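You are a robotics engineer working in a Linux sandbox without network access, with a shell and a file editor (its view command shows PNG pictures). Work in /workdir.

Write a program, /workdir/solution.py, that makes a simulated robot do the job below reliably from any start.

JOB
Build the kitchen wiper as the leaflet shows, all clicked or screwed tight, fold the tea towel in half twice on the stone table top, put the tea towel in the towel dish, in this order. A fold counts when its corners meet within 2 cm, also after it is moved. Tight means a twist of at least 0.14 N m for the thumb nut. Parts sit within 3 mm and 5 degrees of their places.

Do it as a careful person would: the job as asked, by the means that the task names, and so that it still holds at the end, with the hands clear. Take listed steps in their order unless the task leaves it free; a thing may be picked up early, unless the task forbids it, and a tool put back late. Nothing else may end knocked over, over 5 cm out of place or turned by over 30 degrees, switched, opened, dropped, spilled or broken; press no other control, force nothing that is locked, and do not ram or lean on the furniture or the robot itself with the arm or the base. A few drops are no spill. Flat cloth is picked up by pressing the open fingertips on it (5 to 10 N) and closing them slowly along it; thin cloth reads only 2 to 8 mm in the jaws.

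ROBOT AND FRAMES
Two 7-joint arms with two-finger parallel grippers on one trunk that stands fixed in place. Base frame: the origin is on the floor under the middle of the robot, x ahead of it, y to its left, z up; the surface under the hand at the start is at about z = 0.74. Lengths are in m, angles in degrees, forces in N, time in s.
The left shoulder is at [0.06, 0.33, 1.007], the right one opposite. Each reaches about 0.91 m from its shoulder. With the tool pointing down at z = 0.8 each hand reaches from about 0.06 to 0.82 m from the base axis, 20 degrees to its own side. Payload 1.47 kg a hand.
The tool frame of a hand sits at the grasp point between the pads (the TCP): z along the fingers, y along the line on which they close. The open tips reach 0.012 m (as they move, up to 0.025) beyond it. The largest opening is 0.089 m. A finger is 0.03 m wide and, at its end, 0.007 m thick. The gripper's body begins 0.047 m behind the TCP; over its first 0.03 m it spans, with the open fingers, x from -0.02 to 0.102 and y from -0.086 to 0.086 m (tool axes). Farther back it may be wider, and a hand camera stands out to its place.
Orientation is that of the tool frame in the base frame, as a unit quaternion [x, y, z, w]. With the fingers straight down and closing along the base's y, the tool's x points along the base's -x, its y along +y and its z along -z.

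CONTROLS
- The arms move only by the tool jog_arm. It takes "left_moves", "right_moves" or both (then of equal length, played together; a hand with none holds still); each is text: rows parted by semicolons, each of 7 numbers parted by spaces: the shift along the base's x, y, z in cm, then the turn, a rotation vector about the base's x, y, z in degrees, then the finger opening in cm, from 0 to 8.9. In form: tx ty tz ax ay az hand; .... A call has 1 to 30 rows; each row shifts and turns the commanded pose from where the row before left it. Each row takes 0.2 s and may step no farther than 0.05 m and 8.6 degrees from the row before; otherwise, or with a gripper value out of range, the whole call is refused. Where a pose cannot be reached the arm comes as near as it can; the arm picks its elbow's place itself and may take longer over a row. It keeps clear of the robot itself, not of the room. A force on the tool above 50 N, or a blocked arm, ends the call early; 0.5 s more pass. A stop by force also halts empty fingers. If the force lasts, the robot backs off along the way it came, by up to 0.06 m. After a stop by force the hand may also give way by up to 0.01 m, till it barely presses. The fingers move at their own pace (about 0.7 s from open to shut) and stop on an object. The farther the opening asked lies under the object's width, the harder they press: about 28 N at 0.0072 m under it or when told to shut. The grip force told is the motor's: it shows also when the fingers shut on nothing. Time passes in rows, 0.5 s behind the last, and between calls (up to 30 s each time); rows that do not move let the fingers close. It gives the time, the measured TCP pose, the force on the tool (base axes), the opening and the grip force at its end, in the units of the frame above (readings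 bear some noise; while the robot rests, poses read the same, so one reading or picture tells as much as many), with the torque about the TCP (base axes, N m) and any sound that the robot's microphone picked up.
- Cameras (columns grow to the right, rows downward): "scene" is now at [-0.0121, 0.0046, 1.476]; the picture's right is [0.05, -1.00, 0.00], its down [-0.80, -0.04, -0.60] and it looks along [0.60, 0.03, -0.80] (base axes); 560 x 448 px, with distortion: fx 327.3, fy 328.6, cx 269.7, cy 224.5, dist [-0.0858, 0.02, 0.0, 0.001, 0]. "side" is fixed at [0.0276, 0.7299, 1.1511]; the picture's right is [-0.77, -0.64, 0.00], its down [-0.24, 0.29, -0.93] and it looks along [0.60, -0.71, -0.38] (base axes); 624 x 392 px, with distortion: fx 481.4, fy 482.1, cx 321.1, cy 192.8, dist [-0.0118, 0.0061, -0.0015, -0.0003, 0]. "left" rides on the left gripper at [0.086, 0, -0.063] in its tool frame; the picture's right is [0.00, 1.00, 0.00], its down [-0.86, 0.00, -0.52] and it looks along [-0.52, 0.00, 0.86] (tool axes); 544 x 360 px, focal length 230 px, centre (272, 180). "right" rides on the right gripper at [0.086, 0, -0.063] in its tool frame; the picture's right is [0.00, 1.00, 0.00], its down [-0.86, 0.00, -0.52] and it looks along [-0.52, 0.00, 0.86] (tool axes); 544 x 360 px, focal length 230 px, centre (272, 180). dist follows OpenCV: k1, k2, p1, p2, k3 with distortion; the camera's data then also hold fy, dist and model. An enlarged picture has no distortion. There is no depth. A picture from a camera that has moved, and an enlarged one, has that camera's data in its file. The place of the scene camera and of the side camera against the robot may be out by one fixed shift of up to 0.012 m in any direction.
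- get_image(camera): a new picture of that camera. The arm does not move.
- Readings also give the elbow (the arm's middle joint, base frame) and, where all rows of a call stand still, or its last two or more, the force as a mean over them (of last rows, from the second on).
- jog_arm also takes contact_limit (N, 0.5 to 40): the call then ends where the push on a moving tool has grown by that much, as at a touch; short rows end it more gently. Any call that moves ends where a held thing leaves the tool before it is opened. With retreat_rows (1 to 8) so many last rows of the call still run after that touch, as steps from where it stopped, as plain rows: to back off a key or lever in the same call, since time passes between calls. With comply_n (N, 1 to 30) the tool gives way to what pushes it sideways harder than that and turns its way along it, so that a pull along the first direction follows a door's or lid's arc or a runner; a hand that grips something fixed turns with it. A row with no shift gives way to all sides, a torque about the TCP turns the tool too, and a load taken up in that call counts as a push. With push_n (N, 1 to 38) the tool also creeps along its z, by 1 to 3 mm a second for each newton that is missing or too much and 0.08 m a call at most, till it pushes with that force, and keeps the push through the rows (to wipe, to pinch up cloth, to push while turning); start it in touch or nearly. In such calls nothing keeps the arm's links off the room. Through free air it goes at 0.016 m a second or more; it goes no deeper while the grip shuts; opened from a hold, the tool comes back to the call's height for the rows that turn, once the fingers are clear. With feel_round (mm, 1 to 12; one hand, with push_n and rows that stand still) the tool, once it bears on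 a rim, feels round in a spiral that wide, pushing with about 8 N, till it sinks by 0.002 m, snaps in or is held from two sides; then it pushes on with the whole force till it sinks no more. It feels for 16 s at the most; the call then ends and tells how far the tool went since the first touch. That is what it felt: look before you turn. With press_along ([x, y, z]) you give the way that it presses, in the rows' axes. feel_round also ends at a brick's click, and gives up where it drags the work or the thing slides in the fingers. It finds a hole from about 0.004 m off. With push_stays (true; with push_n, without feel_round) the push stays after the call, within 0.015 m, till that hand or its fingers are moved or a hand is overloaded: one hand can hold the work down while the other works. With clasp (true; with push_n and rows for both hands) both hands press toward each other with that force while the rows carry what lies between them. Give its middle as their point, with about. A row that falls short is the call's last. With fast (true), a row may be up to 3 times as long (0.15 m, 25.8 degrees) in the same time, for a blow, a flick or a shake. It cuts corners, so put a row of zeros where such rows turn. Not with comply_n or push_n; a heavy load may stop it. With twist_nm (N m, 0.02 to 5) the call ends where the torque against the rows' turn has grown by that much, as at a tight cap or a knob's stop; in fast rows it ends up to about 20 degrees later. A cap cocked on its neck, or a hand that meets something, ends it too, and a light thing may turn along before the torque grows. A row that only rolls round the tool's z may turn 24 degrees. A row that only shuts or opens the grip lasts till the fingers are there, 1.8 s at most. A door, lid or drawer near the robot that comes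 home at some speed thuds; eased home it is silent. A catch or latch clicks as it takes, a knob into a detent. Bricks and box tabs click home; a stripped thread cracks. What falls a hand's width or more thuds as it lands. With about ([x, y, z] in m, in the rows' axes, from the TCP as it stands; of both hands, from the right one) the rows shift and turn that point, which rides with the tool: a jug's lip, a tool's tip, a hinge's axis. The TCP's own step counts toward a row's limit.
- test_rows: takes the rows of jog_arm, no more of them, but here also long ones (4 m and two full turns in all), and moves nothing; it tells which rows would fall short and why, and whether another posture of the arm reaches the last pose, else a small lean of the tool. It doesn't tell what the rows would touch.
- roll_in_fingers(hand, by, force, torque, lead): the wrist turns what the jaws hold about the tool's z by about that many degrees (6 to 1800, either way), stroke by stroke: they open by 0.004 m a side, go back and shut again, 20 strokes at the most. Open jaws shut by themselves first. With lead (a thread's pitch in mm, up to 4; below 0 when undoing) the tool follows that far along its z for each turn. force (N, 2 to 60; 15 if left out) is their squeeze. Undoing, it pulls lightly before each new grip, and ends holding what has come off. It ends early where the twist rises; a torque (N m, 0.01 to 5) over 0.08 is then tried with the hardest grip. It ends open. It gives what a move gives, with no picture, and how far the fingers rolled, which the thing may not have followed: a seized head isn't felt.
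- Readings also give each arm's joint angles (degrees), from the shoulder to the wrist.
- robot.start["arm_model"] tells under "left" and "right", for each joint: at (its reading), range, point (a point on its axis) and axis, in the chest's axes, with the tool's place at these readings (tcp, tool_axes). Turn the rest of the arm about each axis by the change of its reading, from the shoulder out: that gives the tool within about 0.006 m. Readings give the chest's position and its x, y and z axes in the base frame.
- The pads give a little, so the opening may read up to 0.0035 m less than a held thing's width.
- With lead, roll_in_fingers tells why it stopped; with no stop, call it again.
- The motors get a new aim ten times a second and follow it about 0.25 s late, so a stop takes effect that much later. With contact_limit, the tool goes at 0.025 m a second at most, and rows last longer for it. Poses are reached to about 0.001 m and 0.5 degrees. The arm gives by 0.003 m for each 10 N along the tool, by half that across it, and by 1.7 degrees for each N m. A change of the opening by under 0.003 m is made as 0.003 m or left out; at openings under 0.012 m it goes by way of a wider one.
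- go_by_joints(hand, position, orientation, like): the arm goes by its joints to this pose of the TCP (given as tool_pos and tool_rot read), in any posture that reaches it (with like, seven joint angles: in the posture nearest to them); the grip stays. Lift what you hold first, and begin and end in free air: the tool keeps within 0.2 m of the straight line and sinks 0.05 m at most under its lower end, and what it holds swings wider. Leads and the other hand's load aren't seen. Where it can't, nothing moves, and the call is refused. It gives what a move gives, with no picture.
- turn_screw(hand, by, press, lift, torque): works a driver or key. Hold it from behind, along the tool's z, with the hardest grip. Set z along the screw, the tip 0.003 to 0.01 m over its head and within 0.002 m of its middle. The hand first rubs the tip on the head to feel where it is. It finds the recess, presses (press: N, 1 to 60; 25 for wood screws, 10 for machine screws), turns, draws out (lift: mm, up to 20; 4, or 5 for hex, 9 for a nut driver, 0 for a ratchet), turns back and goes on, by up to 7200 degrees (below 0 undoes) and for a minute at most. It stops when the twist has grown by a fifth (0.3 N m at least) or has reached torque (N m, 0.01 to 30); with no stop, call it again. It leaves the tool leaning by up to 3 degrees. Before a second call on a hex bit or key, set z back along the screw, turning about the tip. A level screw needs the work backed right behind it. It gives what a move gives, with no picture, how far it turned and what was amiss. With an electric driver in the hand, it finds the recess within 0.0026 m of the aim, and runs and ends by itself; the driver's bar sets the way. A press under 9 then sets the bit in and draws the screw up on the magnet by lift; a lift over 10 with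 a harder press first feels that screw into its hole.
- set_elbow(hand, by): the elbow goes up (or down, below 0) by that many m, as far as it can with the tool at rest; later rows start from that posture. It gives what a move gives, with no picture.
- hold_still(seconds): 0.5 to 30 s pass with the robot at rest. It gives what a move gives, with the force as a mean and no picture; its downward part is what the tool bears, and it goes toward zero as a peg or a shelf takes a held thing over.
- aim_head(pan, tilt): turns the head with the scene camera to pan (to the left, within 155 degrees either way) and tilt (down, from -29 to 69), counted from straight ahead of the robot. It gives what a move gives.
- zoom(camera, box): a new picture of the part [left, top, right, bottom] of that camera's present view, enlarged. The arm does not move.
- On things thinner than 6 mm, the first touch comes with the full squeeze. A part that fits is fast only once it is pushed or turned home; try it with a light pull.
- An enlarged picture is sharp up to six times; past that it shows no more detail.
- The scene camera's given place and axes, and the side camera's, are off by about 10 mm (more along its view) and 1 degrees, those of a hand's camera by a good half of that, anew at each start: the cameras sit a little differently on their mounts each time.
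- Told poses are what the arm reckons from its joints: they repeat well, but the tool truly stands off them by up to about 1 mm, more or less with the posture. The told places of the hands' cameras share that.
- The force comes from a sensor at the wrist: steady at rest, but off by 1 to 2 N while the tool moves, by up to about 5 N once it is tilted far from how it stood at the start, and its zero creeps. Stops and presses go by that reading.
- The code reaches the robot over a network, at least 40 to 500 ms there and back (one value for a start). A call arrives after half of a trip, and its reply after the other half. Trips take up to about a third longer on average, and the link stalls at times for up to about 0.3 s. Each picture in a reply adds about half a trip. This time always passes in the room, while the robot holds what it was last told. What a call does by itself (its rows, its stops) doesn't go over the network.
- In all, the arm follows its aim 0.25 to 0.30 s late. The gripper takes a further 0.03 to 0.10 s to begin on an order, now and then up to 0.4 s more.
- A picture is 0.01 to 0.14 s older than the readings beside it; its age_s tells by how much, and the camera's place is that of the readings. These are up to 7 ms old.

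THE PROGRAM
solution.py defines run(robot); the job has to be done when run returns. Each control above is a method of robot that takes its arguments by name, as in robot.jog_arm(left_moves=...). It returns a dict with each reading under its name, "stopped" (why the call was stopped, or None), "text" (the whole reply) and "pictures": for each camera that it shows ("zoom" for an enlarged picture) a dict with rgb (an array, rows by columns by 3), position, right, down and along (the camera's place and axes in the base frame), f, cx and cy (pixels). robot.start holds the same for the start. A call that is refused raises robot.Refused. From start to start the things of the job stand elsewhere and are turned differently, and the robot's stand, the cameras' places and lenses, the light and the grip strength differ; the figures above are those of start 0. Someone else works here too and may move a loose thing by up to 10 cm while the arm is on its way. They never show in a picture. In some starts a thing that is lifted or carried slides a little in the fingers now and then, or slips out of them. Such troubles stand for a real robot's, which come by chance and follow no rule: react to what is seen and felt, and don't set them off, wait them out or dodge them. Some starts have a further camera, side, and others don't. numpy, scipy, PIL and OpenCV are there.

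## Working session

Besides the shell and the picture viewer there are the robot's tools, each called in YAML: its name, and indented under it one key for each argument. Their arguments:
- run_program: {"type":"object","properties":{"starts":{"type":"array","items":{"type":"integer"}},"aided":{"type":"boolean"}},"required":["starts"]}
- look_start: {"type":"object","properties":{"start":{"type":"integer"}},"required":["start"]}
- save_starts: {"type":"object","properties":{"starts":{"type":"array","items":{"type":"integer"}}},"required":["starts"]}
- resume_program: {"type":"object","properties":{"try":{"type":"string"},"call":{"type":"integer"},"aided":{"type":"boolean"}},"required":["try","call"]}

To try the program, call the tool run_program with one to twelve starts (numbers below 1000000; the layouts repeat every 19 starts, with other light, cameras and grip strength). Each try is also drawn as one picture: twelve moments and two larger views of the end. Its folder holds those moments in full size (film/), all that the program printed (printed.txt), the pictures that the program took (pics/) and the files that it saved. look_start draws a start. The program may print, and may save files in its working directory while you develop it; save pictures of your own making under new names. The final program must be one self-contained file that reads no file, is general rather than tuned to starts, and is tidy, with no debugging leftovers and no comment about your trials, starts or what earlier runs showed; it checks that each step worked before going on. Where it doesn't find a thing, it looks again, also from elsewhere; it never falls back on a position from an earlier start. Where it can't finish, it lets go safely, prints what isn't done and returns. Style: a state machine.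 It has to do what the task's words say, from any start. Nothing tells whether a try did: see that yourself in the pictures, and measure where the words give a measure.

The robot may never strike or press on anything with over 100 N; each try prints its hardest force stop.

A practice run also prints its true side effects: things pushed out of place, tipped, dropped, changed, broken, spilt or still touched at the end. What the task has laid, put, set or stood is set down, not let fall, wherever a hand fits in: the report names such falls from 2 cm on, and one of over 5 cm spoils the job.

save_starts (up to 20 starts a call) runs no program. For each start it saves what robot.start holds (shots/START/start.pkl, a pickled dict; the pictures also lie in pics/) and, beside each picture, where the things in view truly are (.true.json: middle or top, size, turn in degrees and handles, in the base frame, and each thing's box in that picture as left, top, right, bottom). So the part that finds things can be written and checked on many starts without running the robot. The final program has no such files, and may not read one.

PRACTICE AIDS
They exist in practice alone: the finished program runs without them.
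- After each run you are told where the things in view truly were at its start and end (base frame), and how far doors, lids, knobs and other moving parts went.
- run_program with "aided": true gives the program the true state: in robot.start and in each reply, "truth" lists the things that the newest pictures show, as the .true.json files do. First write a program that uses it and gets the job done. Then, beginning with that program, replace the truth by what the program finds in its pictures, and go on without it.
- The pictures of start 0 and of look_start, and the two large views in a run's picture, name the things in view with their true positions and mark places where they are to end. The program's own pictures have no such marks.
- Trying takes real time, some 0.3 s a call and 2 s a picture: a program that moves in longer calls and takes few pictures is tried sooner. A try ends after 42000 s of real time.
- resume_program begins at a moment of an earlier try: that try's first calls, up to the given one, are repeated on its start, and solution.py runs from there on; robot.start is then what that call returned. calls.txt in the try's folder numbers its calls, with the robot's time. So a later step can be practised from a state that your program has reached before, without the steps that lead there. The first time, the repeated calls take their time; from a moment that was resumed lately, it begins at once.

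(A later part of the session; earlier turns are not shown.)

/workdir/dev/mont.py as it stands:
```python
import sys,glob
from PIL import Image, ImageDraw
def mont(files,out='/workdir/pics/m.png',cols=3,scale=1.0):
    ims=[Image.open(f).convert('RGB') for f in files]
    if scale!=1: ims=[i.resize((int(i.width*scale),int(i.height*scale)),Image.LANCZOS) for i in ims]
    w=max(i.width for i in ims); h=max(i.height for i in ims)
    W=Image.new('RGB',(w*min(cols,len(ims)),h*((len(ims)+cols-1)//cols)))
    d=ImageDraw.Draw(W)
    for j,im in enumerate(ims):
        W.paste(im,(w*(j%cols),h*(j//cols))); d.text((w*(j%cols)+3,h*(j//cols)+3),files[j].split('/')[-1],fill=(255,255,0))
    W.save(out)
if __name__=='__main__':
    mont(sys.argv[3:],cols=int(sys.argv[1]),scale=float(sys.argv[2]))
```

```bash
cd /workdir/dev; cat p4_bench.py p5_hands.py
```

```text
# ---------------------------------------------------------------- the table and its other things

TABLE_LOW, TABLE_HIGH = np.array([0.18, -0.80]), np.array([1.0, 0.72])
PARTS_LOW = np.array([0.18, -0.42])
LEAFLET_WIDTH, LEAFLET_HEIGHT = 0.42, 0.30


class Eye:
    """A hand camera, with what is known of its mount and of its colours."""

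    def __init__(self, arm):
        self.arm, self.error, self.white = arm, NO_ERROR, None
        picture = arm.body.robot.start["pictures"][arm.side]
        self.size = np.array(np.shape(picture["rgb"])[1::-1], float)
        self.focal = float(picture["f"])

    def take(self, box):
        reply = self.arm.body.call("zoom", camera=self.arm.side, box=[round(side) for side in box])
        return View(reply["pictures"]["zoom"], self.error, self.arm.width, self.white)

    def look(self, points, margin=0.01):
        """An enlarged picture of the points and of a margin round them."""
        camera = self.arm.pose @ NOMINAL_MOUNT @ self.error
        offsets = block((-1, 1), (-1, 1), (0,)) / MM * margin
        local = camera.local((np.asarray(points)[:, None] + offsets).reshape(-1, 3))
        pixels = np.clip(self.size / 2 + self.focal * local[:, :2] / np.maximum(local[:, 2:], 0.01), 0, self.size)
        half = self.size / 2 * max(0.17, *np.ptp(pixels, axis=0) / self.size)
        middle = np.clip((pixels.min(axis=0) + pixels.max(axis=0)) / 2, half, self.size - half)
        return self.take([*(middle - half), *(middle + half)])

    def look_round(self):
        """Three enlarged pictures that cover what the open fingers leave free."""
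        boxes = ((0, 0, 0.55, 0.7), (0.45, 0, 1, 0.7), (0.22, 0.33, 0.78, 1))
        return [self.take(np.tile(self.size, 2) * box) for box in boxes]

    def corrected(self, views):
        return [View(view.picture, self.error, view.opening, self.white) for view in views]


def raised_points(views):
    """Points in space, from the features that two views from different places share."""
    sift, points = cv2.SIFT_create(contrastThreshold=0.02), []
    features = [sift.detectAndCompute(np.clip(view.colour[..., 1] * 140, 0, 255).astype(np.uint8), None)
                for view in views]
    for (a, (keys_a, codes_a)), (b, (keys_b, codes_b)) in itertools.combinations(zip(views, features), 2):
        base = b.camera.pos - a.camera.pos
        if np.linalg.norm(base) < 0.05 or min(len(keys_a), len(keys_b)) < 2:
            continue
        for best, second in cv2.BFMatcher().knnMatch(codes_a, codes_b, 2):
            if best.distance < 0.8 * second.distance:
                ray_a, ray_b = a.rays(keys_a[best.queryIdx].pt), b.rays(keys_b[best.trainIdx].pt)
                depths = np.linalg.lstsq(np.c_[ray_a, -ray_b], base, rcond=None)[0]
                if depths.min() > 0.1 and np.linalg.norm(depths[0] * ray_a - depths[1] * ray_b - base) < 3 * MM:
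                    points.append(a.camera.pos + depths[0] * ray_a)
    return np.reshape(points, (-1, 3))


@dataclass
class Leaflet:
    """The leaning sheet. Its frame lies on its lower edge, with x pointing away from the robot."""

    foot: Frame
    slope: float
    half_width: float

    @classmethod
    def find(cls, views):
        points = raised_points(views) - TABLE_Z * UP
        points = points[(points[:, 2] > 0.03) & (points[:, 2] < 0.4) & (abs(points[:, 0] - 0.8) < 0.4)]
        if len(points) < 30:
            raise Setback("the leaflet was not found")
        terms = np.c_[np.ones(len(points)), points[:, 1:]]
        plane = [np.median(points[:, 0]), 0, 0]
        for scale in (0.02, 0.004):
            plane = optimize.least_squares(lambda plane: terms @ plane - points[:, 0], plane,
                                           loss="cauchy", f_scale=scale).x
        foot = Frame.level([plane[0], 0, TABLE_Z], -math.degrees(math.atan(plane[1])))
        across = np.sort(foot.local(points[abs(terms @ plane - points[:, 0]) < 4 * MM])[:, 1])
        across = across[abs(across - np.median(across)) < 0.3]
        first, last = across[1], across[-2]
        half_width = max(LEAFLET_WIDTH - (last - first) / 2, (last - first) / 2 + 0.02)
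        return cls(Frame(foot.world([0, (first + last) / 2, 0]), foot.axes), plane[2], half_width)

    def sheet(self, columns=2, rows=2):
        across, up = np.meshgrid(np.linspace(-self.half_width, self.half_width, columns),
                                 np.linspace(0, LEAFLET_HEIGHT, rows))
        return self.foot.world(np.c_[self.slope * up.ravel(), across.ravel(), up.ravel()])

    def kept_away(self, pose, gap=0.16):
        """The pose, drawn back so far that the hand and its load can turn freely."""
        ahead, across, _ = self.foot.local(pose.pos)
        if abs(across) > self.half_width + gap or ahead < -gap:
            return pose
        return pose.shifted(-(ahead + gap) * self.foot.axes[:, 0])


def front_edge(views):
    """The x of the table's near edge, where all views show the floor giving way to the top."""
    step, steps, counts = 2 * MM, 0.0, 0.0
    for view in views:
        plan = Plan(view, (TABLE_LOW[0], -0.6), (0.56, 0.5), TABLE_Z, step)
        light = np.log(cv2.blur(plan.raw.sum(axis=2), (25, 1)) + 0.3)
        seen = cv2.erode(plan.seen.astype(np.uint8), np.ones((7, 25), np.uint8))[2:-2]
        steps = steps + (np.clip(light[4:] - light[:-4], -0.12, 0.12) * seen).sum(axis=1)
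        counts = counts + seen.sum(axis=1)
    return TABLE_LOW[0] + step * (2 + int(np.argmax(steps / (counts + 200)))) + 0.01


def towel_mask(plan):
    """The green of the towel, together with the pale stripes in it."""
    green = cv2.morphologyEx(plan.mask("green").astype(np.uint8), cv2.MORPH_OPEN, disc(2 * MM / plan.step))
    green = np.any([np.zeros_like(green), *blobs(green, 0.00012 / plan.step ** 2)], axis=0)
    dull = plan.mask("dull") & (ndimage.distance_transform_edt(~green) < 0.025 / plan.step)
    cloth = cv2.morphologyEx((dull | green).astype(np.uint8), cv2.MORPH_CLOSE, disc(0.009 / plan.step))
    return np.any([np.zeros_like(dull), *blobs(ndimage.binary_fill_holes(cloth), 0.001 / plan.step ** 2)], axis=0)


def carved(views, mask_of, levels, blinds, step=4 * MM):
    """The points at these heights that lie within a thing's outline in nearly all views."""
    points = []
    for level in levels:
        plans = [Plan(view, TABLE_LOW, TABLE_HIGH, TABLE_Z + level, step, blinds) for view in views]
        inside = np.sum([mask_of(plan) & plan.seen for plan in plans], axis=0)
        seen = np.sum([plan.seen for plan in plans], axis=0)
        solid = cv2.morphologyEx(((inside >= 2) & (inside >= 0.8 * seen)).astype(np.uint8), cv2.MORPH_OPEN, disc(1))
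        patches = blobs(solid, 0.001 / step ** 2)
        if patches:
            points.append(plans[0].points(max(patches, key=np.sum)))
    return np.vstack([np.zeros((0, 3)), *points])


def dish_mask(plan):
    dark = cv2.morphologyEx((plan.mask("black") & ~towel_mask(plan)).astype(np.uint8), cv2.MORPH_OPEN, disc(2))
    return ndimage.binary_fill_holes(cv2.morphologyEx(dark, cv2.MORPH_CLOSE, disc(0.02 / plan.step)))


def merged(sightings):
    """The parts that several views agree on, each where its closest views put it."""
    groups = []
    for part, pixel in sorted(sightings, key=lambda sighting: sighting[1] / sighting[0].merit ** 4):
        for group in groups:
            if group[0].kind is part.kind and distance(group[0].middle, part.middle) < 0.012:
                group.append(part)
                break
        else:
            groups.append([part])
    groups.sort(key=lambda group: (group[0].kind.is_round, -sum(part.merit - 0.65 for part in group)))
    parts = []
    for group in groups:
        part = group[0]
        wanted = sum(other.kind is part.kind for other in parts) < part.kind.count
        if wanted and max(other.merit for other in group) > 0.8 and not any(other.covers(part.middle) for other in parts):
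            parts.append(part)
    return parts


def gap_to_boxes(points, boxes):
    """The least distance of the points from boxes that are given by their corners."""
    return min(np.linalg.norm(np.maximum(np.maximum(box.min(axis=0) - points, points - box.max(axis=0)), 0),
                              axis=1).min(initial=1.0) for box in boxes)


class Bench:
    """What is known of the things on the table."""

    def __init__(self):
        self.parts = []
        self.work = None
        self.leaflet = None
        self.front = self.left_end = None
        self.towel = self.dish = np.zeros((0, 3))

    @property
    def things(self):
        return self.parts + ([self.work] if self.work else [])

    @property
    def blinds(self):
        return [self.leaflet.sheet()]

    def obstacles(self, *ignored, sheet=True):
        """Points on the tops of everything that stands on the table."""
        return np.vstack([self.towel, self.dish] + [self.leaflet.sheet(60, 45)] * sheet
                         + [part.tops for part in self.things if part not in ignored])


# ---------------------------------------------------------------- picking up and putting down

TRAVEL_Z = 0.83
HOVER = 0.045
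SQUEEZE, JAW_PLAY = 0.008, 0.013
PARKING = {"left": tool_frame([0.36, 0.42, 1.05], 100), "right": tool_frame([0.36, -0.45, 1.05], 100)}
NEAREST, SPARE_REACH = 0.21, 0.008


def hand_blocks(opening):
    """Boxes that hold the whole hand with its camera, in the tool frame."""
    half, tip = opening / 2 / MM, tip_length(opening) / MM
    blocks = [block((-20, 102), (-45, 45), (-77, -47)), block((-42, 110), (-55, 55), (-250, -77))]
    for side, (thickness, top, bottom) in itertools.product(
            (-1, 1), ((7.5, tip - 22, tip), (15, tip - 45, tip - 22), (32, -77, tip - 45))):
        blocks.append(block((-15, 15), (side * half, side * (half + thickness)), (top, bottom)))
    return blocks


def can_take(arm, tool, spare=SPARE_REACH):
    return arm.spare_reach(tool) > spare and distance(tool.pos, arm.shoulder) > NEAREST


def grips(arm, kind):
    return -min(4, kind.grip_width / 2) < arm.width / MM - kind.grip_width < 2


@dataclass
class Grasp:
    """A way to grip a part: the hand, its pose, and the part's frame as seen from the tool."""

    arm: Arm
    tool: Frame
    held: Frame
    opening: float
    cost: float

    def tool_for(self, frame):
        return frame @ self.held.inverse()


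def grasp_pose(part, yaw, lean, along):
    """The tool's pose with its lowest edge just over the table and the part between the pads."""
    kind = part.kind
    point = part.middle + (0 if kind.is_round else along * heading(yaw))
    tool = tool_frame(np.zeros(3), yaw, lean_towards(yaw + 180, lean))
    corner = tool.world([-0.015, 0, tip_length(kind.grip_width * MM)])
    place = at_height(point, part.frame.pos[2] + kind.grip_floor * MM) + 0.015 * (1 - lean / 45) * heading(yaw)
    return tool.shifted(place - corner)


class Hands:
    """Moves the hands over the table, and parts with them."""

    def __init__(self, body, bench):
        self.body, self.bench = body, bench
        self.eyes = {arm: Eye(arm) for arm in body.arms}

    def waypoints(self, arm, goal, height):
        start = Frame(at_height(arm.aim.pos, max(height, arm.aim.pos[2])), arm.aim.axes)
        end = Frame(at_height(goal.pos, max(height, goal.pos[2])), goal.axes)
        leaflet = self.bench.leaflet
        poses = [arm.aim, start, *(map(leaflet.kept_away, (start, end)) if leaflet else ()), end, goal]
        return [pose for before, pose in zip(poses, poses[1:-1])
                if np.linalg.norm(pose.pos - before.pos) > 2 * MM] + [goal]

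    def park(self, arm):
        if np.linalg.norm(arm.aim.pos - PARKING[arm.side].pos) > 0.02:
            arm.reach(*self.waypoints(arm, PARKING[arm.side], 0.9))

    def go(self, arm, goal, opening=None):
        """Travel with an empty hand, above everything on the table."""
        self.park(self.body.other(arm))
        first, *others = self.waypoints(arm, goal, TRAVEL_Z)
        if others and arm.aim.pos[2] < TRAVEL_Z - 0.025:
            arm.reach(first)
            arm.reach(*others, opening=opening)
        else:
            arm.reach(first, *others, opening=opening)

    def gap(self, tool, opening, obstacles):
        near = obstacles[np.hypot(*(obstacles - tool.pos)[:, :2].T) < 0.25]
        return gap_to_boxes(tool.local(near), hand_blocks(opening))

    def grasps(self, part, arm, leans=(0,), offsets=(0,)):
        """The grasps that the arm can reach without touching anything else, best first."""
        kind, obstacles, found = part.kind, self.bench.obstacles(part), []
        yaws = range(0, 360, 10) if kind.is_round else [part.frame.yaw + kind.grip_yaw + turn for turn in (0, 180)]
        for yaw, lean, along in itertools.product(yaws, leans, (0,) if kind.is_round else offsets):
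            tool = grasp_pose(part, yaw, lean, along)
            if not (can_take(arm, tool) and can_take(arm, tool.raised(HOVER), 0.0)):
                continue
            for play in (JAW_PLAY, JAW_PLAY / 2):
                opening = kind.grip_width * MM + play
                gap = self.gap(tool, opening, obstacles)
                if gap > 2 * MM:
                    frame = Frame.level(part.frame.pos, yaw) if kind.is_round else part.frame
                    cost = (max(0, 8 - gap / MM) + (JAW_PLAY - play) / MM + lean / 3 + abs(along) / 0.01
                            + abs(arm.roll(tool) - 180) / 90)
                    found.append(Grasp(arm, tool, tool.inverse() @ frame, opening, cost))
        return sorted(found, key=lambda grasp: grasp.cost)

    def look_at(self, arm, part, blinds=()):
        """Measure a part anew from where the hand is, searching round it if it has been moved."""
        eye, kind = self.eyes[arm], part.kind
        blinds = [*blinds, *self.bench.blinds]
        points = part.frame.world(kind.shape.points)
        hidden = [solid for other in self.bench.things if other is not part
                  and distance(other.middle, part.middle) < 0.2 for solid in other.solids]
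        view = eye.look(points, 0.012)
        frame, merit = fit_shape(kind.shape, part.frame, [view], ON_TABLE, 4 * MM, blinds)
        if merit < 0.75:
            frame, merit = fit_shape(kind.shape, part.frame, [view], ON_TABLE, 4 * MM, blinds + hidden)
        draw(view, [(kind.shape, frame, blinds)], f"look{self.body.count}.png")
        if merit < 0.75:
            found = self.search(arm, part, blinds)
            frame, merit = found.frame, found.merit
        part.frame, part.merit = frame, merit

    def search(self, arm, part, blinds):
        """The part of that kind nearest to where it was, other than those known elsewhere."""
        span = 0.14 if part.kind.is_round else 0.3
        found = [new for view in self.eyes[arm].look_round()
                 for new in find_parts(view, [part.kind], part.middle - span, part.middle + span, blinds)
                 if new.merit > 0.8
                 and not any(other.covers(new.middle) for other in self.bench.things if other is not part)]
        if not found:
            raise Lost(f"the {part.kind.name} is no longer where it was")
        new = min(found, key=lambda new: distance(new.middle, part.middle))
        if part.kind.reversible and abs(wrap(new.frame.yaw - part.frame.yaw)) > 90:
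            new.frame = new.frame @ Frame.level([0, 0, 0], 180)
        return new

    def pick(self, part, choose):
        """Look at the part from just above, grip it and check the grip; `choose` gives the grasp."""
        grasp = choose(part)
        for _ in range(4):
            self.go(grasp.arm, grasp.tool.raised(HOVER), grasp.opening)
            self.look_at(grasp.arm, part)
            before, grasp = grasp, choose(part)
            if grasp.arm is before.arm and np.linalg.norm(grasp.tool.pos - before.tool.pos) < 0.008 \
                    and np.linalg.norm(rotation_vector(grasp.tool.axes @ before.tool.axes.T)) < 25:
                break
        else:
            raise Lost(f"the {part.kind.name} does not stay where it is")
        arm, width = grasp.arm, part.kind.grip_width * MM
        arm.reach(grasp.tool.raised(HOVER - 0.008), opening=grasp.opening)
        if arm.lower(grasp.tool, 5) > 2 * MM:
            raise Lost(f"the fingers met something on their way to the {part.kind.name}")
        frame = grasp.tool @ grasp.held
        arm.stay(opening=max(0.0, width - SQUEEZE))
        if not grips(arm, part.kind):
            raise Lost(f"the fingers missed the {part.kind.name}")
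        held = arm.pose.inverse() @ frame
        grasp.held = Frame(np.array([held.pos[0], grasp.held.pos[1], held.pos[2]]), grasp.held.axes)
        return grasp

    def check_hold(self, part, grasp):
        """Measure how the part sits between the fingers."""
        arm, kind = grasp.arm, part.kind
        if not grips(arm, kind):
            raise Lost(f"the {kind.name} slipped out of the fingers")
        frame = arm.pose @ grasp.held
        view = self.eyes[arm].look(frame.world(kind.shape.points), 0.006)
        frame, merit = fit_shape(kind.shape, frame, [view], (2, 2, 0.7, 1, 1, 1), 3 * MM)
        return view, frame, merit

    def carry(self, part, grasp, goal):
        """Carry a part to the goal, only just above whatever lies under its way."""
        arm, obstacles = grasp.arm, self.bench.obstacles(part, sheet=False)
        tree = spatial.cKDTree(obstacles[:, :2])
        load = np.vstack([grasp.held.world(part.kind.tops[::7]), block((-15, 15), (-1, 1), (24,))
                          * [1, part.kind.grip_width / 2 + 8, 1]])
        floor = arm.aim.pos[2] - ((arm.aim @ grasp.held).pos[2] - TABLE_Z)
        poses = [arm.aim] + arm.path(self.waypoints(arm, goal, 0.0), 0.02)
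        tops = [obstacles[list(set().union(*tree.query_ball_point(pose.world(load)[:, :2], 0.014))), 2]
                .max(initial=TABLE_Z) for pose in poses]
        heights = floor + ndimage.maximum_filter1d(tops, 3) - TABLE_Z + 0.008
        poses = [arm.aim] + [Frame(at_height(pose.pos, z), pose.axes) for pose, z in zip(poses, heights)] + [goal]
        poses.insert(2, poses[1])
        poses.insert(-1, poses[-2])
        rows = [row for a, b in zip(poses, poses[1:]) for row in arm.poses_between(a, b, 0.03)]
        if self.body.play({arm: rows})["stopped"] or not grips(arm, part.kind):
            part.frame = Frame.level(at_height((arm.pose @ grasp.held).pos, TABLE_Z), (arm.pose @ grasp.held).yaw)
            raise Lost(f"the {part.kind.name} was lost on the way")

    def let_go(self, arm, part, play=JAW_PLAY / 2):
        arm.stay(opening=max(part.kind.grip_width * MM + play, 0.013))

    def put_down(self, part, grasp, frame):
        """Set a held part down on the table."""
        arm, tool = grasp.arm, grasp.tool_for(frame)
        self.carry(part, grasp, tool.raised(0.01))
        arm.lower(tool.raised(-0.5 * MM), 4)
        part.frame = frame
        self.let_go(arm, part)
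        arm.reach(arm.aim.raised(HOVER))
```

```bash
cd /workdir/dev; cat p6_wiper.py p8_survey.py; cat xdev.py x6.py mk.sh lg.sh lib.py
```

```text
# ---------------------------------------------------------------- building the wiper

HEAD_ROOMS = [block((-127, 127), (-34, 26), (0,)), block((-22, 22), (-34, 36), (0,))]
WIPER_ROOMS = HEAD_ROOMS + [block((-36, 36), (0, 210), (0,))]
WORK_POINTS = np.array([(-108, 0, 0), (108, 0, 0), (0, EYE, 0)]) * MM
FAR_LEANS, FAR_OFFSETS = range(0, 61, 5), (0, -0.035, 0.035, -0.07, 0.07)


def intrudes(points, places, yaw, rooms):
    """For each place, whether one of the points lies in the rooms of a thing put there."""
    axes = turn_z(yaw)[:2, :2]
    local = (points[:, :2] @ axes)[None] - (places[:, :2] @ axes)[:, None]
    return np.any([np.all((local > room[0, :2]) & (local < room[-1, :2]), axis=2).any(axis=1) for room in rooms], axis=0)


def room_round(kind, margin):
    low, high = kind.tops.min(axis=0) - margin, kind.tops.max(axis=0) + margin
    return block((low[0], high[0]), (low[1], high[1]), (0,)) / MM


def thinned(points, step=0.008):
    return points[np.unique((points[:, :2] / step).round(), axis=0, return_index=True)[1]]


class Builder:
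    """Knows how each step of the leaflet is done. The left hand builds; the right one may fetch."""

    def __init__(self, hands):
        self.hands, self.bench = hands, hands.bench
        self.arm = hands.body.left
        self.step = 0
        self.site = None
        self.part = self.grasp = self.seated = None

    @property
    def seat(self):
        return SEATS[self.step]

    def places(self):
        grid = np.meshgrid(np.arange(self.bench.front, 0.76, 0.015), np.arange(-0.2, self.bench.left_end, 0.015), TABLE_Z)
        return np.stack(grid, axis=-1).reshape(-1, 3)

    def has_room(self, places, yaw, rooms, obstacles):
        """For each place, whether the rooms lie on the table, short of the leaflet and of the obstacles."""
        corners = places[:, None] + np.vstack(rooms) @ turn_z(yaw).T
        fits = ((corners[..., 0] > self.bench.front + 0.005) & (corners[..., 1] < self.bench.left_end)
                & (self.bench.leaflet.foot.local(corners)[..., 0] < -0.04)).all(axis=1)
        fits[fits] = ~intrudes(thinned(obstacles), places[fits], yaw, rooms)
        return fits

    def reach_cost(self, points):
        reach = np.hypot(*np.moveaxis(points - self.arm.shoulder, -1, 0)[:2])
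        return (np.maximum(reach - 0.58, 0) / 0.1) ** 2 + (np.maximum(0.33 - reach, 0) / 0.07) ** 2 \
            + 100 * ((reach > 0.69) | (reach < 0.25))

    def site_cost(self, places, yaw, whole, ignored):
        """How much trouble it is to build at each place, up to the buttons or the whole wiper."""
        rooms = [room + 0.003 * np.sign(room) for room in (WIPER_ROOMS if whole else HEAD_ROOMS)]
        cost = 100.0 * ~self.has_room(places, yaw, rooms, np.vstack([self.bench.towel, self.bench.dish]))
        cost += self.reach_cost(places[:, None] + WORK_POINTS[:2 + whole] @ turn_z(yaw).T).max(axis=1)
        for part in self.bench.parts:
            if part.kind is not ignored:
                own = rooms if part.kind in (NUT, PAD, EYELET) else rooms[:len(HEAD_ROOMS)]
                cost += (1 if part.kind.is_round else 8) * intrudes(thinned(part.tops, 0.004), places, yaw, own)
        azimuths = np.degrees(np.arctan2(*(places - self.arm.shoulder)[:, 1::-1].T))
        return cost + whole * np.maximum(abs(wrap(yaw + 90 - azimuths)) - 130, 0) / 20

    def choose_site(self):
        """The place for the coming steps that is easy to reach and needs the fewest things moved."""
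        here, options = self.bench.work.frame, []
        choices = [(here.pos[None], here.yaw + turn, True) for turn in ((0, 180) if self.step == 0 else (0,))]
        near = self.places()[self.reach_cost(self.places()) < 1]
        for places, yaw, stays in choices + [(near, yaw, False) for yaw in range(0, 360, 15)]:
            ignored = self.seat.kind if stays else None
            cost = self.site_cost(places, yaw, True, ignored)
            if self.step == 0:
                cost = np.minimum(cost, self.site_cost(places, yaw, False, ignored) + 1.2)
            if not stays:
                cost += 1 + np.hypot(*(places - here.pos)[:, :2].T) + abs(wrap(yaw - here.yaw, 360 if self.step else 180)) / 360
            options.append((cost.min(), Frame.level(places[np.argmin(cost)], yaw)))
        cost, self.site = min(options, key=lambda option: option[0])
        log("site", round(cost, 2), self.site.pos, round(self.site.yaw), "from", here.pos, round(here.yaw))
        if cost > 50:
            raise Setback("there is no room to build the wiper")

    @property
    def rooms(self):
        return HEAD_ROOMS if self.step < HANDLE_STEP else WIPER_ROOMS

    def fetching_grasp(self, part):
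        """The best grasp by either hand; a leaning hand reaches farther."""
        for leans, offsets in (((0,), (0,)), (FAR_LEANS, FAR_OFFSETS)):
            grasps = [grasp for arm in self.hands.body.arms for grasp in self.hands.grasps(part, arm, leans, offsets)]
            if grasps:
                return min(grasps, key=lambda grasp: grasp.cost + 5 * (grasp.arm is not self.arm))
        raise Setback(f"no hand can get at the {part.kind.name}")

    def free_spot(self, part, grasp):
        """A place near the part, off the building site, where the left hand can grip it well."""
        rooms = [room_round(part.kind, 0.028 if part.kind.is_round else 0.012)]
        site = self.site.world([point for room in (WIPER_ROOMS if part.kind in (NUT, PAD, EYELET) else HEAD_ROOMS) for point in
                                itertools.product(*(np.arange(low, high + 1e-6, 0.012) for low, high in zip(room[0], room[-1])))])
        obstacles, options = np.vstack([self.bench.obstacles(part, sheet=False), site]), []
        start = (grasp.tool @ grasp.held).yaw
        for turn in range(-180, 180, 15):
            places = self.places()
            places = places[self.has_room(places, start + turn, rooms, obstacles)]
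            for place in places[np.argsort(np.hypot(*(places - part.frame.pos)[:, :2].T))][::3]:
                spot = Part(part.kind, Frame.level(place, start + turn))
                radial = not part.kind.is_round and abs(wrap(
                    spot.frame.yaw + part.kind.grip_yaw - self.arm.azimuth(spot.middle), 180)) < 40
                cost = distance(spot.middle, part.middle) / 0.1 + abs(turn) / 90 + self.reach_cost(spot.middle)
                if cost < 50 and not radial and can_take(grasp.arm, grasp.tool_for(spot.frame)):
                    options.append((cost, spot.frame))
        for _, frame in sorted(options, key=lambda option: option[0]):
            if self.hands.gap(grasp.tool_for(frame), grasp.opening, self.bench.obstacles(part)) > 4 * MM:
                return frame
        raise Setback(f"there is no free spot for the {part.kind.name}")

    def shift(self, part):
        """Move a part that is in the way, badly turned or too far off, to a free spot."""
        grasp = self.hands.pick(part, self.fetching_grasp)
        self.hands.put_down(part, grasp, self.free_spot(part, grasp))

    def in_the_way(self, frame):
        return [part for part in self.bench.parts if intrudes(part.tops, frame.pos[None], frame.yaw, self.rooms)[0]]

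    def site_frames(self):
        """The frames that the work may have on its site; the bare head is the same either way round."""
        return [self.site @ Frame.level([0, 0, 0], turn) for turn in ((0, 180) if self.step == 0 else (0,))]

    def move_work(self):
        """Put the work on its site, or halfway where the wrist cannot turn it that far."""
        work = self.bench.work
        grasp = self.hands.pick(work, self.fetching_grasp)
        goals = [frame for frame in self.site_frames() if can_take(grasp.arm, grasp.tool_for(frame))]
        goal = min(goals, key=lambda frame: abs(grasp.arm.roll(grasp.tool_for(frame)) - grasp.arm.roll(grasp.tool)), default=None)
        self.hands.put_down(work, grasp, goal or self.free_spot(work, grasp))

    def work_is_on_site(self):
        work = self.bench.work
        for frame in self.site_frames():
            if distance(work.frame.pos, frame.pos) < 0.006 and abs(wrap(work.frame.yaw - frame.yaw)) < 3:
                work.frame = Frame.level(work.frame.pos, work.frame.yaw + self.site.yaw - frame.yaw)
                return True
        return False

    def seat_frames(self, grasp, margin=8.0):
        """The frames that the part may have on its seat and that the hand can give it, best first."""
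        obstacles = self.bench.leaflet.sheet(60, 45)
        frames = [frame for frame in self.seat.frames(self.bench.work.frame)
                  if can_take(self.arm, grasp.tool_for(frame))
                  and abs(self.arm.roll(grasp.tool_for(frame)) - 180) < 180 - ROLL_MARGIN - margin
                  and self.hands.gap(grasp.tool_for(frame), grasp.opening, obstacles) > 0.008]
        return sorted(frames, key=lambda frame: abs(self.arm.roll(grasp.tool_for(frame)) - 180))

    def fitting_grasps(self, part):
        grasps = [grasp for grasp in self.hands.grasps(part, self.arm) if self.seat_frames(grasp)]
        return sorted(grasps, key=lambda grasp: grasp.cost + abs(
            self.arm.roll(grasp.tool_for(self.seat_frames(grasp)[0])) - self.arm.roll(grasp.tool)) / 60)

    def fitting_grasp(self, part):
        grasps = self.fitting_grasps(part)
        if not grasps:
            raise Setback(f"the {part.kind.name} cannot be gripped where it lies")
        return grasps[0]

    def next_part(self):
        parts = [part for part in self.bench.parts if part.kind is self.seat.kind]
        if not parts:
            raise Lost(f"a {self.seat.kind.name} is missing")
        return min(parts, key=lambda part: distance(part.middle, self.bench.work.middle) + (not self.fitting_grasps(part)))

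    def take(self):
        self.grasp = self.hands.pick(self.part, self.fitting_grasp)
        self.arm.reach(self.arm.aim.raised(0.01), step=0.01)
        self.measure_hold()

    def measure_hold(self):
        view, frame, merit = self.hands.check_hold(self.part, self.grasp)
        held = self.arm.pose.inverse() @ frame
        log("  hold", self.part.kind.name, round(merit, 2), (held.pos - self.grasp.held.pos) * 1000, rotation_vector(held.axes @ self.grasp.held.axes.T))
        draw(view, [(self.part.kind.shape, frame)], f"hold{self.hands.body.count}.png")
        if merit > 0.6:
            self.grasp.held = held

    def bring(self):
        """Measure the work from beside the held part, then hold the part just over its pegs."""
        hands, arm, work, grasp = self.hands, self.arm, self.bench.work, self.grasp
        above = (self.seat.entry + 12) * MM
        for _ in range(3):
            before = work.frame
            tool = grasp.tool_for(self.seat_frames(grasp, 0.0)[0]).raised(above)
            aside = tool.shifted(before.axes @ self.seat.aside * MM)
            hands.carry(self.part, grasp, aside)
            hands.look_at(arm, work, Part(self.part.kind, arm.pose @ grasp.held).solids)
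            log("  work", round(work.merit, 2), (work.frame.pos - before.pos) * 1000, round(work.frame.yaw - before.yaw, 2))
            if distance(before.pos, work.frame.pos) < 0.008:
                break
        frame = self.seat_frames(grasp, 0.0)[0]
        if any(self.seat.aside):
            hands.carry(self.part, grasp, grasp.tool_for(frame).raised(above))
        self.measure_hold()
        self.seated = grasp.tool_for(frame)

    def insert(self):
        arm, seat = self.arm, self.seat
        arm.move(self.seated.raised((seat.entry + 10) * MM))
        arm.come_down_to(self.seated.raised((seat.entry + 3) * MM))
        log("  off", (arm.pose.pos - self.seated.pos) * 1000, rotation_vector(arm.pose.axes @ self.seated.axes.T))
        goal = Frame(at_height(arm.aim.pos, self.seated.pos[2]), arm.aim.axes)
        left = arm.lower(goal.raised(-MM), 5, 0.002) - MM
        log("  left", left * 1000, (arm.pose.pos - self.seated.pos) * 1000)
        return left


# ---------------------------------------------------------------- looking over the table

FORWARD = lean_towards(0, 20)
LEFT_LOOKOUTS = [tool_frame([0.36, 0.08, 1.08], 0), tool_frame([0.60, 0.10, 1.08], 130, FORWARD),
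                 tool_frame([0.64, 0.33, 1.08], 215, FORWARD), tool_frame([0.36, 0.42, 1.08], -20)]
RIGHT_LOOKOUTS = [tool_frame([0.38, -0.42, 1.08], 20), tool_frame([0.62, -0.25, 1.08], 180, FORWARD / 2),
                  tool_frame([0.52, -0.06, 1.0], 110)]


class Surveyor:
    """Finds out where everything lies, and how the hand cameras sit."""

    def __init__(self, hands):
        self.hands, self.bench = hands, hands.bench
        self.left, self.right = hands.body.arms

    def tour(self, arm, lookouts):
        views = []
        for lookout in lookouts:
            self.hands.go(arm, lookout, WIDE_OPEN)
            views += self.hands.eyes[arm].look_round()
        return views

    def sightings(self, views, kinds, blinds, freedom=ON_TABLE):
        low = (self.bench.front or PARTS_LOW[0], PARTS_LOW[1])
        return [(part, view.pixel_size(part.middle)) for view in views
                for part in find_parts(view, kinds, low, TABLE_HIGH, blinds, freedom)]

    def first_look(self):
        """Work out the left camera's mount, the leaflet's place and the table's edge."""
        bench, eye = self.bench, self.hands.eyes[self.left]
        self.right.take_posture(PARKING["right"])
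        self.left.take_posture(LEFT_LOOKOUTS[0])
        views = self.tour(self.left, LEFT_LOOKOUTS)
        rough = merged(self.sightings(views, (HANDLE, BAR, HEAD), (), (30, 30, 15, 0, 0, 20)))
        rough = [Part(part.kind, Frame.level(at_height(part.frame.pos, TABLE_Z), part.frame.yaw)) for part in rough]
        eye.error = mount_error(rough, views)
        views = eye.corrected(views)
        bench.leaflet, bench.front = Leaflet.find(views), front_edge(views)
        self.find_parts(views, 0)
        bench.left_end = max(bench.leaflet.sheet()[:, 1].max() - 0.02, *(part.tops[:, 1].max() + 0.02 for part in bench.things))
        log("survey", eye.error.pos * 1000, rotation_vector(eye.error.axes))
        long_parts = [part for part in bench.things if not part.kind.is_round]
        near = min((part for part in long_parts if part.kind is not STRIP), key=lambda part: abs(distance(part.middle, self.left.shoulder) - 0.45))
        close = []
        for roll in (300, 220, 140, 60):
            pose = tool_frame(at_height(near.middle, 0.85), self.left.azimuth(near.middle) + roll)
            self.hands.go(self.left, bench.leaflet.kept_away(pose))
            close.append(eye.look(near.frame.world(near.kind.shape.points), 0.01))
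        eye.error = mount_error(long_parts, views + close * 2)
        log("close", eye.error.pos * 1000, rotation_vector(eye.error.axes))
        views = eye.corrected(views)
        for part in long_parts:
            part.frame = fit_shape(part.kind.shape, part.frame, views, blinds=bench.blinds)[0]
        eye = self.hands.eyes[self.right]
        right_views = self.tour(self.right, RIGHT_LOOKOUTS)
        eye.error = mount_error(long_parts, right_views, measured=True)
        log("right", eye.error.pos * 1000, rotation_vector(eye.error.axes))
        right_views = eye.corrected(right_views)
        bench.towel = carved(right_views, towel_mask, (0.005, 0.02, 0.035, 0.05), bench.blinds)
        bench.dish = carved(right_views, dish_mask, (0.02, 0.05), bench.blinds)

    def find_parts(self, views, step):
        bench = self.bench
        works = merged(self.sightings(views, [WORK_KINDS[step]], bench.blinds))
        if not works:
            raise Lost(f"the {WORK_KINDS[step].name} was not found")
        bench.work = works[0]
        needed = [seat.kind for seat in SEATS[step:]]
        parts = merged(self.sightings(views, set(needed), bench.blinds + bench.work.solids * (step > 0)))
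        bench.parts = [part for kind in KINDS
                       for part in [part for part in parts if part.kind is kind][:needed.count(kind)]]


# ---- dev wrapper
import pickle, sys, io, base64, types, re, time
np.set_printoptions(precision=4,suppress=True,linewidth=200)
def truth(b,name): return [t for t in b.readings.get('truth',[]) if t['name']==name]
def extra(r):
    t=' | '.join(l for l in r['text'].split('\n') if not any(l.startswith(k) for k in('left_','right_','chest','head pan','time_s','truth')) and 'joints allow' not in l)
    return t.replace('the force on the tool changed by as much as was asked; the commanded pose now lies on the row\'s line, as far along as the tool got','TOUCH')
LOG=open('log.txt','w')
def log(*a):
    print(*a,file=LOG); LOG.flush()
_call=Body.call
def _logged(self,control,**k):
    r=_call(self,control,**k)
    self.count=getattr(self,'count',0)+1
    if control in('zoom','get_image'):
        log(self.count,control,k.get('camera'),k.get('box')); return r
    sides=[s for s in('left','right') if s+'_moves' in k or k.get('hand')==s]
    o={a:b for a,b in k.items() if not a.endswith('_moves') and a not in('hand','like','orientation','position')}
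    for s in sides:
        a=getattr(self,s); y,l=yaw_and_lean(a.pose)
        log(self.count,'t%.1f'%r['time_s'],control[:4],s[0],k.get(s+'_moves','').count(';')+1,o or '',a.pose.pos,'y%.1f l%.1f'%(y,np.linalg.norm(l)),'F',a.force.round(1),'Tz',a.reading('torque')[2],'g',a.width,a.reading('finger_force'),extra(r))
    return r
Body.call=_logged
_fit=fit_shape
def draw(view,items,name):
    im=np.clip(view.colour*140,0,255).astype(np.uint8); im=cv2.resize(im,None,fx=1.5,fy=1.5,interpolation=cv2.INTER_CUBIC)
    for shape,frame,*bl in items:
        for p in view.outline(shape,frame,*bl)[3]:
            cv2.circle(im,tuple(np.round(((p+0.5)*1.5-0.5)*8).astype(int).tolist()),6,(0,255,0),-1,cv2.LINE_AA,3)
    cv2.imwrite(name,im[...,::-1])
def _kinds(): return {**{'k%d'%i:k for i,k in enumerate(KINDS)},**{'w%d'%i:k for i,k in enumerate(WORK_KINDS) if i},**{'s%d'%i:k for i,k in enumerate(SEATS)}}
def _module():
    m=types.ModuleType(__name__); m.__dict__.update(globals()); sys.modules[__name__]=m
def save(obj,body,tag=''):
    _module(); ids={id(v):k for k,v in _kinds().items()}; ids[id(body.robot)]='robot'
    class P(pickle.Pickler):
        def persistent_id(s,o): return ids.get(id(o))
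    body.readings.pop('pictures',None)
    with open('ck%04d.pkl'%body.count,'wb') as f: P(f).dump(obj)
    log('CHECKPOINT',body.count,tag)
def load(path,robot):
    _module(); table={**_kinds(),'robot':robot}
    class U(pickle.Unpickler):
        def persistent_load(s,k): return table[k]
    return U(io.BytesIO(base64.b64decode(path))).load()
def report(b,bench):
    for p in bench.things:
        t=[t for t in truth(b,p.kind.name) if distance(t['centre'],p.middle)<0.04]
        log('  ',p.kind.name,p.frame.pos,round(p.frame.yaw,1),round(p.merit,2),[(x['centre'],x['yaw'],x['tilt']) for x in t])
def run(robot):
    if CK: b,bench,H,B=load(CK,robot)
    else:
        b=Body(robot); bench=Bench(); H=Hands(b,bench); S=Surveyor(H); B=Builder(H)
        S.first_look(); report(b,bench)
    arm=b.left
    for step in range(B.step,len(SEATS)):
        B.step=step; save((b,bench,H,B),b); log('STEP',step,B.seat.kind.name)
        if step in(0,6):
            B.choose_site()
            while not B.work_is_on_site():
                for p in B.in_the_way(B.site):
                    if p.kind is not HANDLE: log('shift',p.kind.name); B.shift(p)
                B.move_work()
        B.part=B.next_part()
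        for p in B.in_the_way(bench.work.frame):
            if p is not B.part: B.shift(p)
        if not B.fitting_grasps(B.part): B.shift(B.part)
        B.take(); B.bring(); left=B.insert(); k=B.seat.kind
        if k in(BUTTON,PAD,EYELET):
            for f in (10,20,30,38):
                r=arm.stay(3,push_n=f); log('  depth',(arm.pose.pos[2]-B.seated.pos[2])*1000)
                if 'click' in r['text']: break
        if k is NUT:
            arm.stay(3,push_n=3)
            for i in range(3):
                r=b.call('roll_in_fingers',hand='left',by=1800,lead=1.5,torque=0.2); arm.aim=arm.pose; arm.opening=arm.width
                log('  depth',(arm.pose.pos[2]-B.seated.pos[2])*1000)
                if 'twist' in extra(r): break
        H.let_go(arm,B.part); arm.move(arm.aim.raised(0.05))
        bench.parts.remove(B.part); bench.work.kind=WORK_KINDS[step+1]
        v=H.eyes[arm].look(Part(k,B.seat.frames(bench.work.frame)[0]).tops,0.02)
        draw(v,[(bench.work.kind.shape,bench.work.frame)],f'done{step:02d}.png')
        log('  truth',[(x['centre'],x['yaw'],x['tilt']) for n in (k.name,'wiper head') for x in truth(b,n) if distance(x['centre'],bench.work.frame.pos)<0.2])
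#!/bin/bash
# mk.sh files... ; CK=path embeds a checkpoint
cd /workdir/dev; cat p[0-9]*.py "$@" > ../solution.py
if [ $# -gt 0 ]; then if [ -n "$CK" ]; then echo "CK='$(base64 -w0 /workdir/runs/$CK)'" >> ../solution.py; else echo "CK=None" >> ../solution.py; fi; fi
python3 -m py_compile ../solution.py
#!/bin/bash
cd /workdir; R=${1:-$(ls -d runs/* | tail -1)}; grep -v zoom $R/log.txt | grep -E '^( |[A-Za-z])|stopped|click|roll|push|heard' | cut -c1-${W:-210}
import glob,os,pickle,json,sys
_d=os.path.dirname(os.path.abspath(__file__))
for _f in sorted(glob.glob(_d+'/p[0-9]*.py')):
    exec(compile(open(_f).read(),_f,'exec'))
np.set_printoptions(precision=4,suppress=True,linewidth=170)
from PIL import Image
def overlay(view,items,scale=2):
    im=cv2.resize(np.clip(view.colour*140,0,255).astype(np.uint8),None,fx=scale,fy=scale,interpolation=cv2.INTER_CUBIC)
    for shape,frame,*bl in items:
        for p in view.outline(shape,frame,*bl)[3]:
            cv2.circle(im,tuple(np.round(((p+0.5)*scale-0.5)*8).astype(int).tolist()),6,(0,255,0),-1,cv2.LINE_AA,3)
    return im
def sheet(ims,cols=3,out='/workdir/pics/m.png',scale=1):
    if scale!=1: ims=[cv2.resize(i,None,fx=scale,fy=scale,interpolation=cv2.INTER_AREA) for i in ims]
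    h=max(i.shape[0] for i in ims); w=max(i.shape[1] for i in ims)
    W=np.zeros((h*((len(ims)+cols-1)//cols),w*min(cols,len(ims)),3),np.uint8)
    for j,i in enumerate(ims): W[h*(j//cols):h*(j//cols)+i.shape[0],w*(j%cols):w*(j%cols)+i.shape[1]]=i
    Image.fromarray(W).save(out)
def load_pic(path):
    p=json.load(open(path[:-4]+'.json')); p['rgb']=np.array(Image.open(path).convert('RGB')); return p
def true_things(s):
    th={}
    for f in sorted(glob.glob(f'/workdir/shots/{s%19}/pics/*.true.json')):
        for t in json.load(open(f))['things']: th[(t['name'],tuple(t.get('centre',t.get('top'))))]=t
    return list(th.values())
def true_frame(t):
    f=Frame.level(at_height(t['centre'],0.74),t['yaw'])
    o={'rubber strip':4,'wiper handle':-93.75}.get(t['name'],0)
    return Frame(f.world([0,o*MM,0]),f.axes)
log=print
```

```bash
cd /workdir; ls runs/013_start16; cat runs/013_start16/log.txt | cut -c1-200 | tail -40; cd dev; python3 mont.py 2 0.7 ../runs/013_start16/look*.png ../runs/013_start16/done*.png
```

```text
calls.txt
ck0039.pkl
ck0058.pkl
done00.png
film
film.png
hold47.png
hold51.png
hold65.png
log.txt
look42.png
look49.png
look60.png
look67.png
pics
printed.txt
solution.py
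40 t88.8 jog_ r 12  [ 0.3594 -0.4502  1.0501] y100.3 l0.2 F [ 0.   0.  -0.1] Tz -0.01 g 0.0888 0.1 
41 t91.8 jog_ l 11  [0.4    0.0828 0.8148] y97.4 l0.2 F [-0.4 -0.1  0. ] Tz 0.01 g 0.0177 0.1 
42 zoom left [93, 0, 540, 295]
43 t93.3 jog_ l 1  [0.4006 0.0838 0.8077] y97.3 l0.2 F [-0.5  0.   0.3] Tz 0.01 g 0.0171 0.1 
44 t95.7 jog_ l 8 {'contact_limit': 5} [0.401  0.0838 0.7705] y97.4 l0.2 F [-0.5 -0.1  0. ] Tz 0.01 g 0.0171 0.1 
45 t96.9 jog_ l 1  [0.401  0.0841 0.7704] y97.4 l0.2 F [-0.4 -0.2  0.3] Tz 0.02 g 0.0039 26.0 
46 t98.1 jog_ l 2  [0.401  0.0842 0.78  ] y97.4 l0.2 F [-0.5  0.  -0.5] Tz 0.0 g 0.0039 25.8 
47 zoom left [32, 0, 544, 339]
  hold rubber strip 0.96 [ 0.0521 -0.6352 -0.0483] [-0.0864 -0.0399  0.0679]
48 t101.5 jog_ l 11  [0.4164 0.1356 0.8166] y90.2 l0.3 F [-0.5  0.1 -0.5] Tz 0.0 g 0.0039 25.5 
49 zoom left [0, 0, 465, 307]
  work 0.84 [ 0.8864 -0.2447  0.    ] 0.1
50 t104.6 jog_ l 9  [0.4657 0.1352 0.8171] y90.2 l0.4 F [-0.5  0.  -0.5] Tz -0.01 g 0.0039 25.6 
51 zoom left [33, 0, 544, 338]
  hold rubber strip 0.86 [-0.1281  0.178   0.0566] [ 0.0391 -0.1222  0.0779]
52 t106.0 jog_ l 1  [0.4653 0.1352 0.8153] y90.2 l0.3 F [-0.5  0.3 -0.6] Tz 0.0 g 0.0039 25.7 
53 t107.2 jog_ l 2  [0.4654 0.1353 0.8075] y90.2 l0.3 F [-0.6 -0.1 -0.5] Tz 0.01 g 0.0039 26.2 
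54 t108.2 jog_ l 1  [0.4678 0.1344 0.8078] y90.2 l0.3 F [-0.6  0.  -0.4] Tz 0.01 g 0.0039 25.8 
  off [ 0.672  -0.0273 30.374 ] [-0.0809 -0.0337  0.0119]
55 t112.2 jog_ l 16 {'contact_limit': 5} [0.4672 0.1341 0.7774] y90.2 l0.3 F [-0.4  0.  -0.3] Tz 0.01 g 0.0039 25.8 
  left -0.025988772788364777 [ 0.072  -0.3273 -0.026 ]
56 t113.4 jog_ l 1  [0.4673 0.1342 0.7775] y90.2 l0.3 F [-0.5  0.1  0.1] Tz 0.01 g 0.0129 0.0 
57 t114.6 jog_ l 2  [0.467  0.1344 0.8273] y90.2 l0.3 F [-0.9 -0.4 -0.1] Tz 0.0 g 0.0129 0.2 
58 zoom left [84, 0, 538, 301]
  truth [([0.446, 0.134, 0.753], -90.0, 0), ([0.45, 0.134, 0.757], -90.0, 0)]
CHECKPOINT 58 
STEP 1 clamp bar
59 t117.6 jog_ l 9  [0.6283 0.1121 0.8119] y86.0 l0.3 F [ 0.   0.  -0.2] Tz 0.02 g 0.042 0.1 
60 zoom left [35, 0, 488, 300]
61 t119.1 jog_ l 1  [0.6283 0.1134 0.8029] y86.0 l0.3 F [-0.3 -0.2  0.1] Tz 0.01 g 0.042 0.1 
62 t121.5 jog_ l 8 {'contact_limit': 5} [0.6277 0.1128 0.7664] y86.0 l0.2 F [-0.5 -0.1  0.1] Tz 0.01 g 0.042 0.0 
63 t123.4 jog_ l 1  [0.6277 0.1128 0.7668] y86.0 l0.3 F [-0.6 -0.1  0.1] Tz 0.01 g 0.0288 27.1 
64 t124.6 jog_ l 2  [0.6276 0.1127 0.7767] y86.0 l0.3 F [-0.4 -0.3 -0.4] Tz 0.0 g 0.0288 27.1 
65 zoom left [0, 0, 527, 349]
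  hold clamp bar 0.99 [-0.1052 -0.2481 -0.2572] [-0.0218  0.6228  0.1557]
66 t129.9 jog_ l 20  [0.3999 0.1346 0.8142] y90.2 l0.7 F [-0.4 -0.1 -0.7] Tz 0.01 g 0.0288 27.7 
67 zoom left [0, 0, 452, 299]
68 zoom left [0, 0, 299, 252]
69 zoom left [245, 0, 544, 252]
70 zoom left [120, 119, 424, 360]
```

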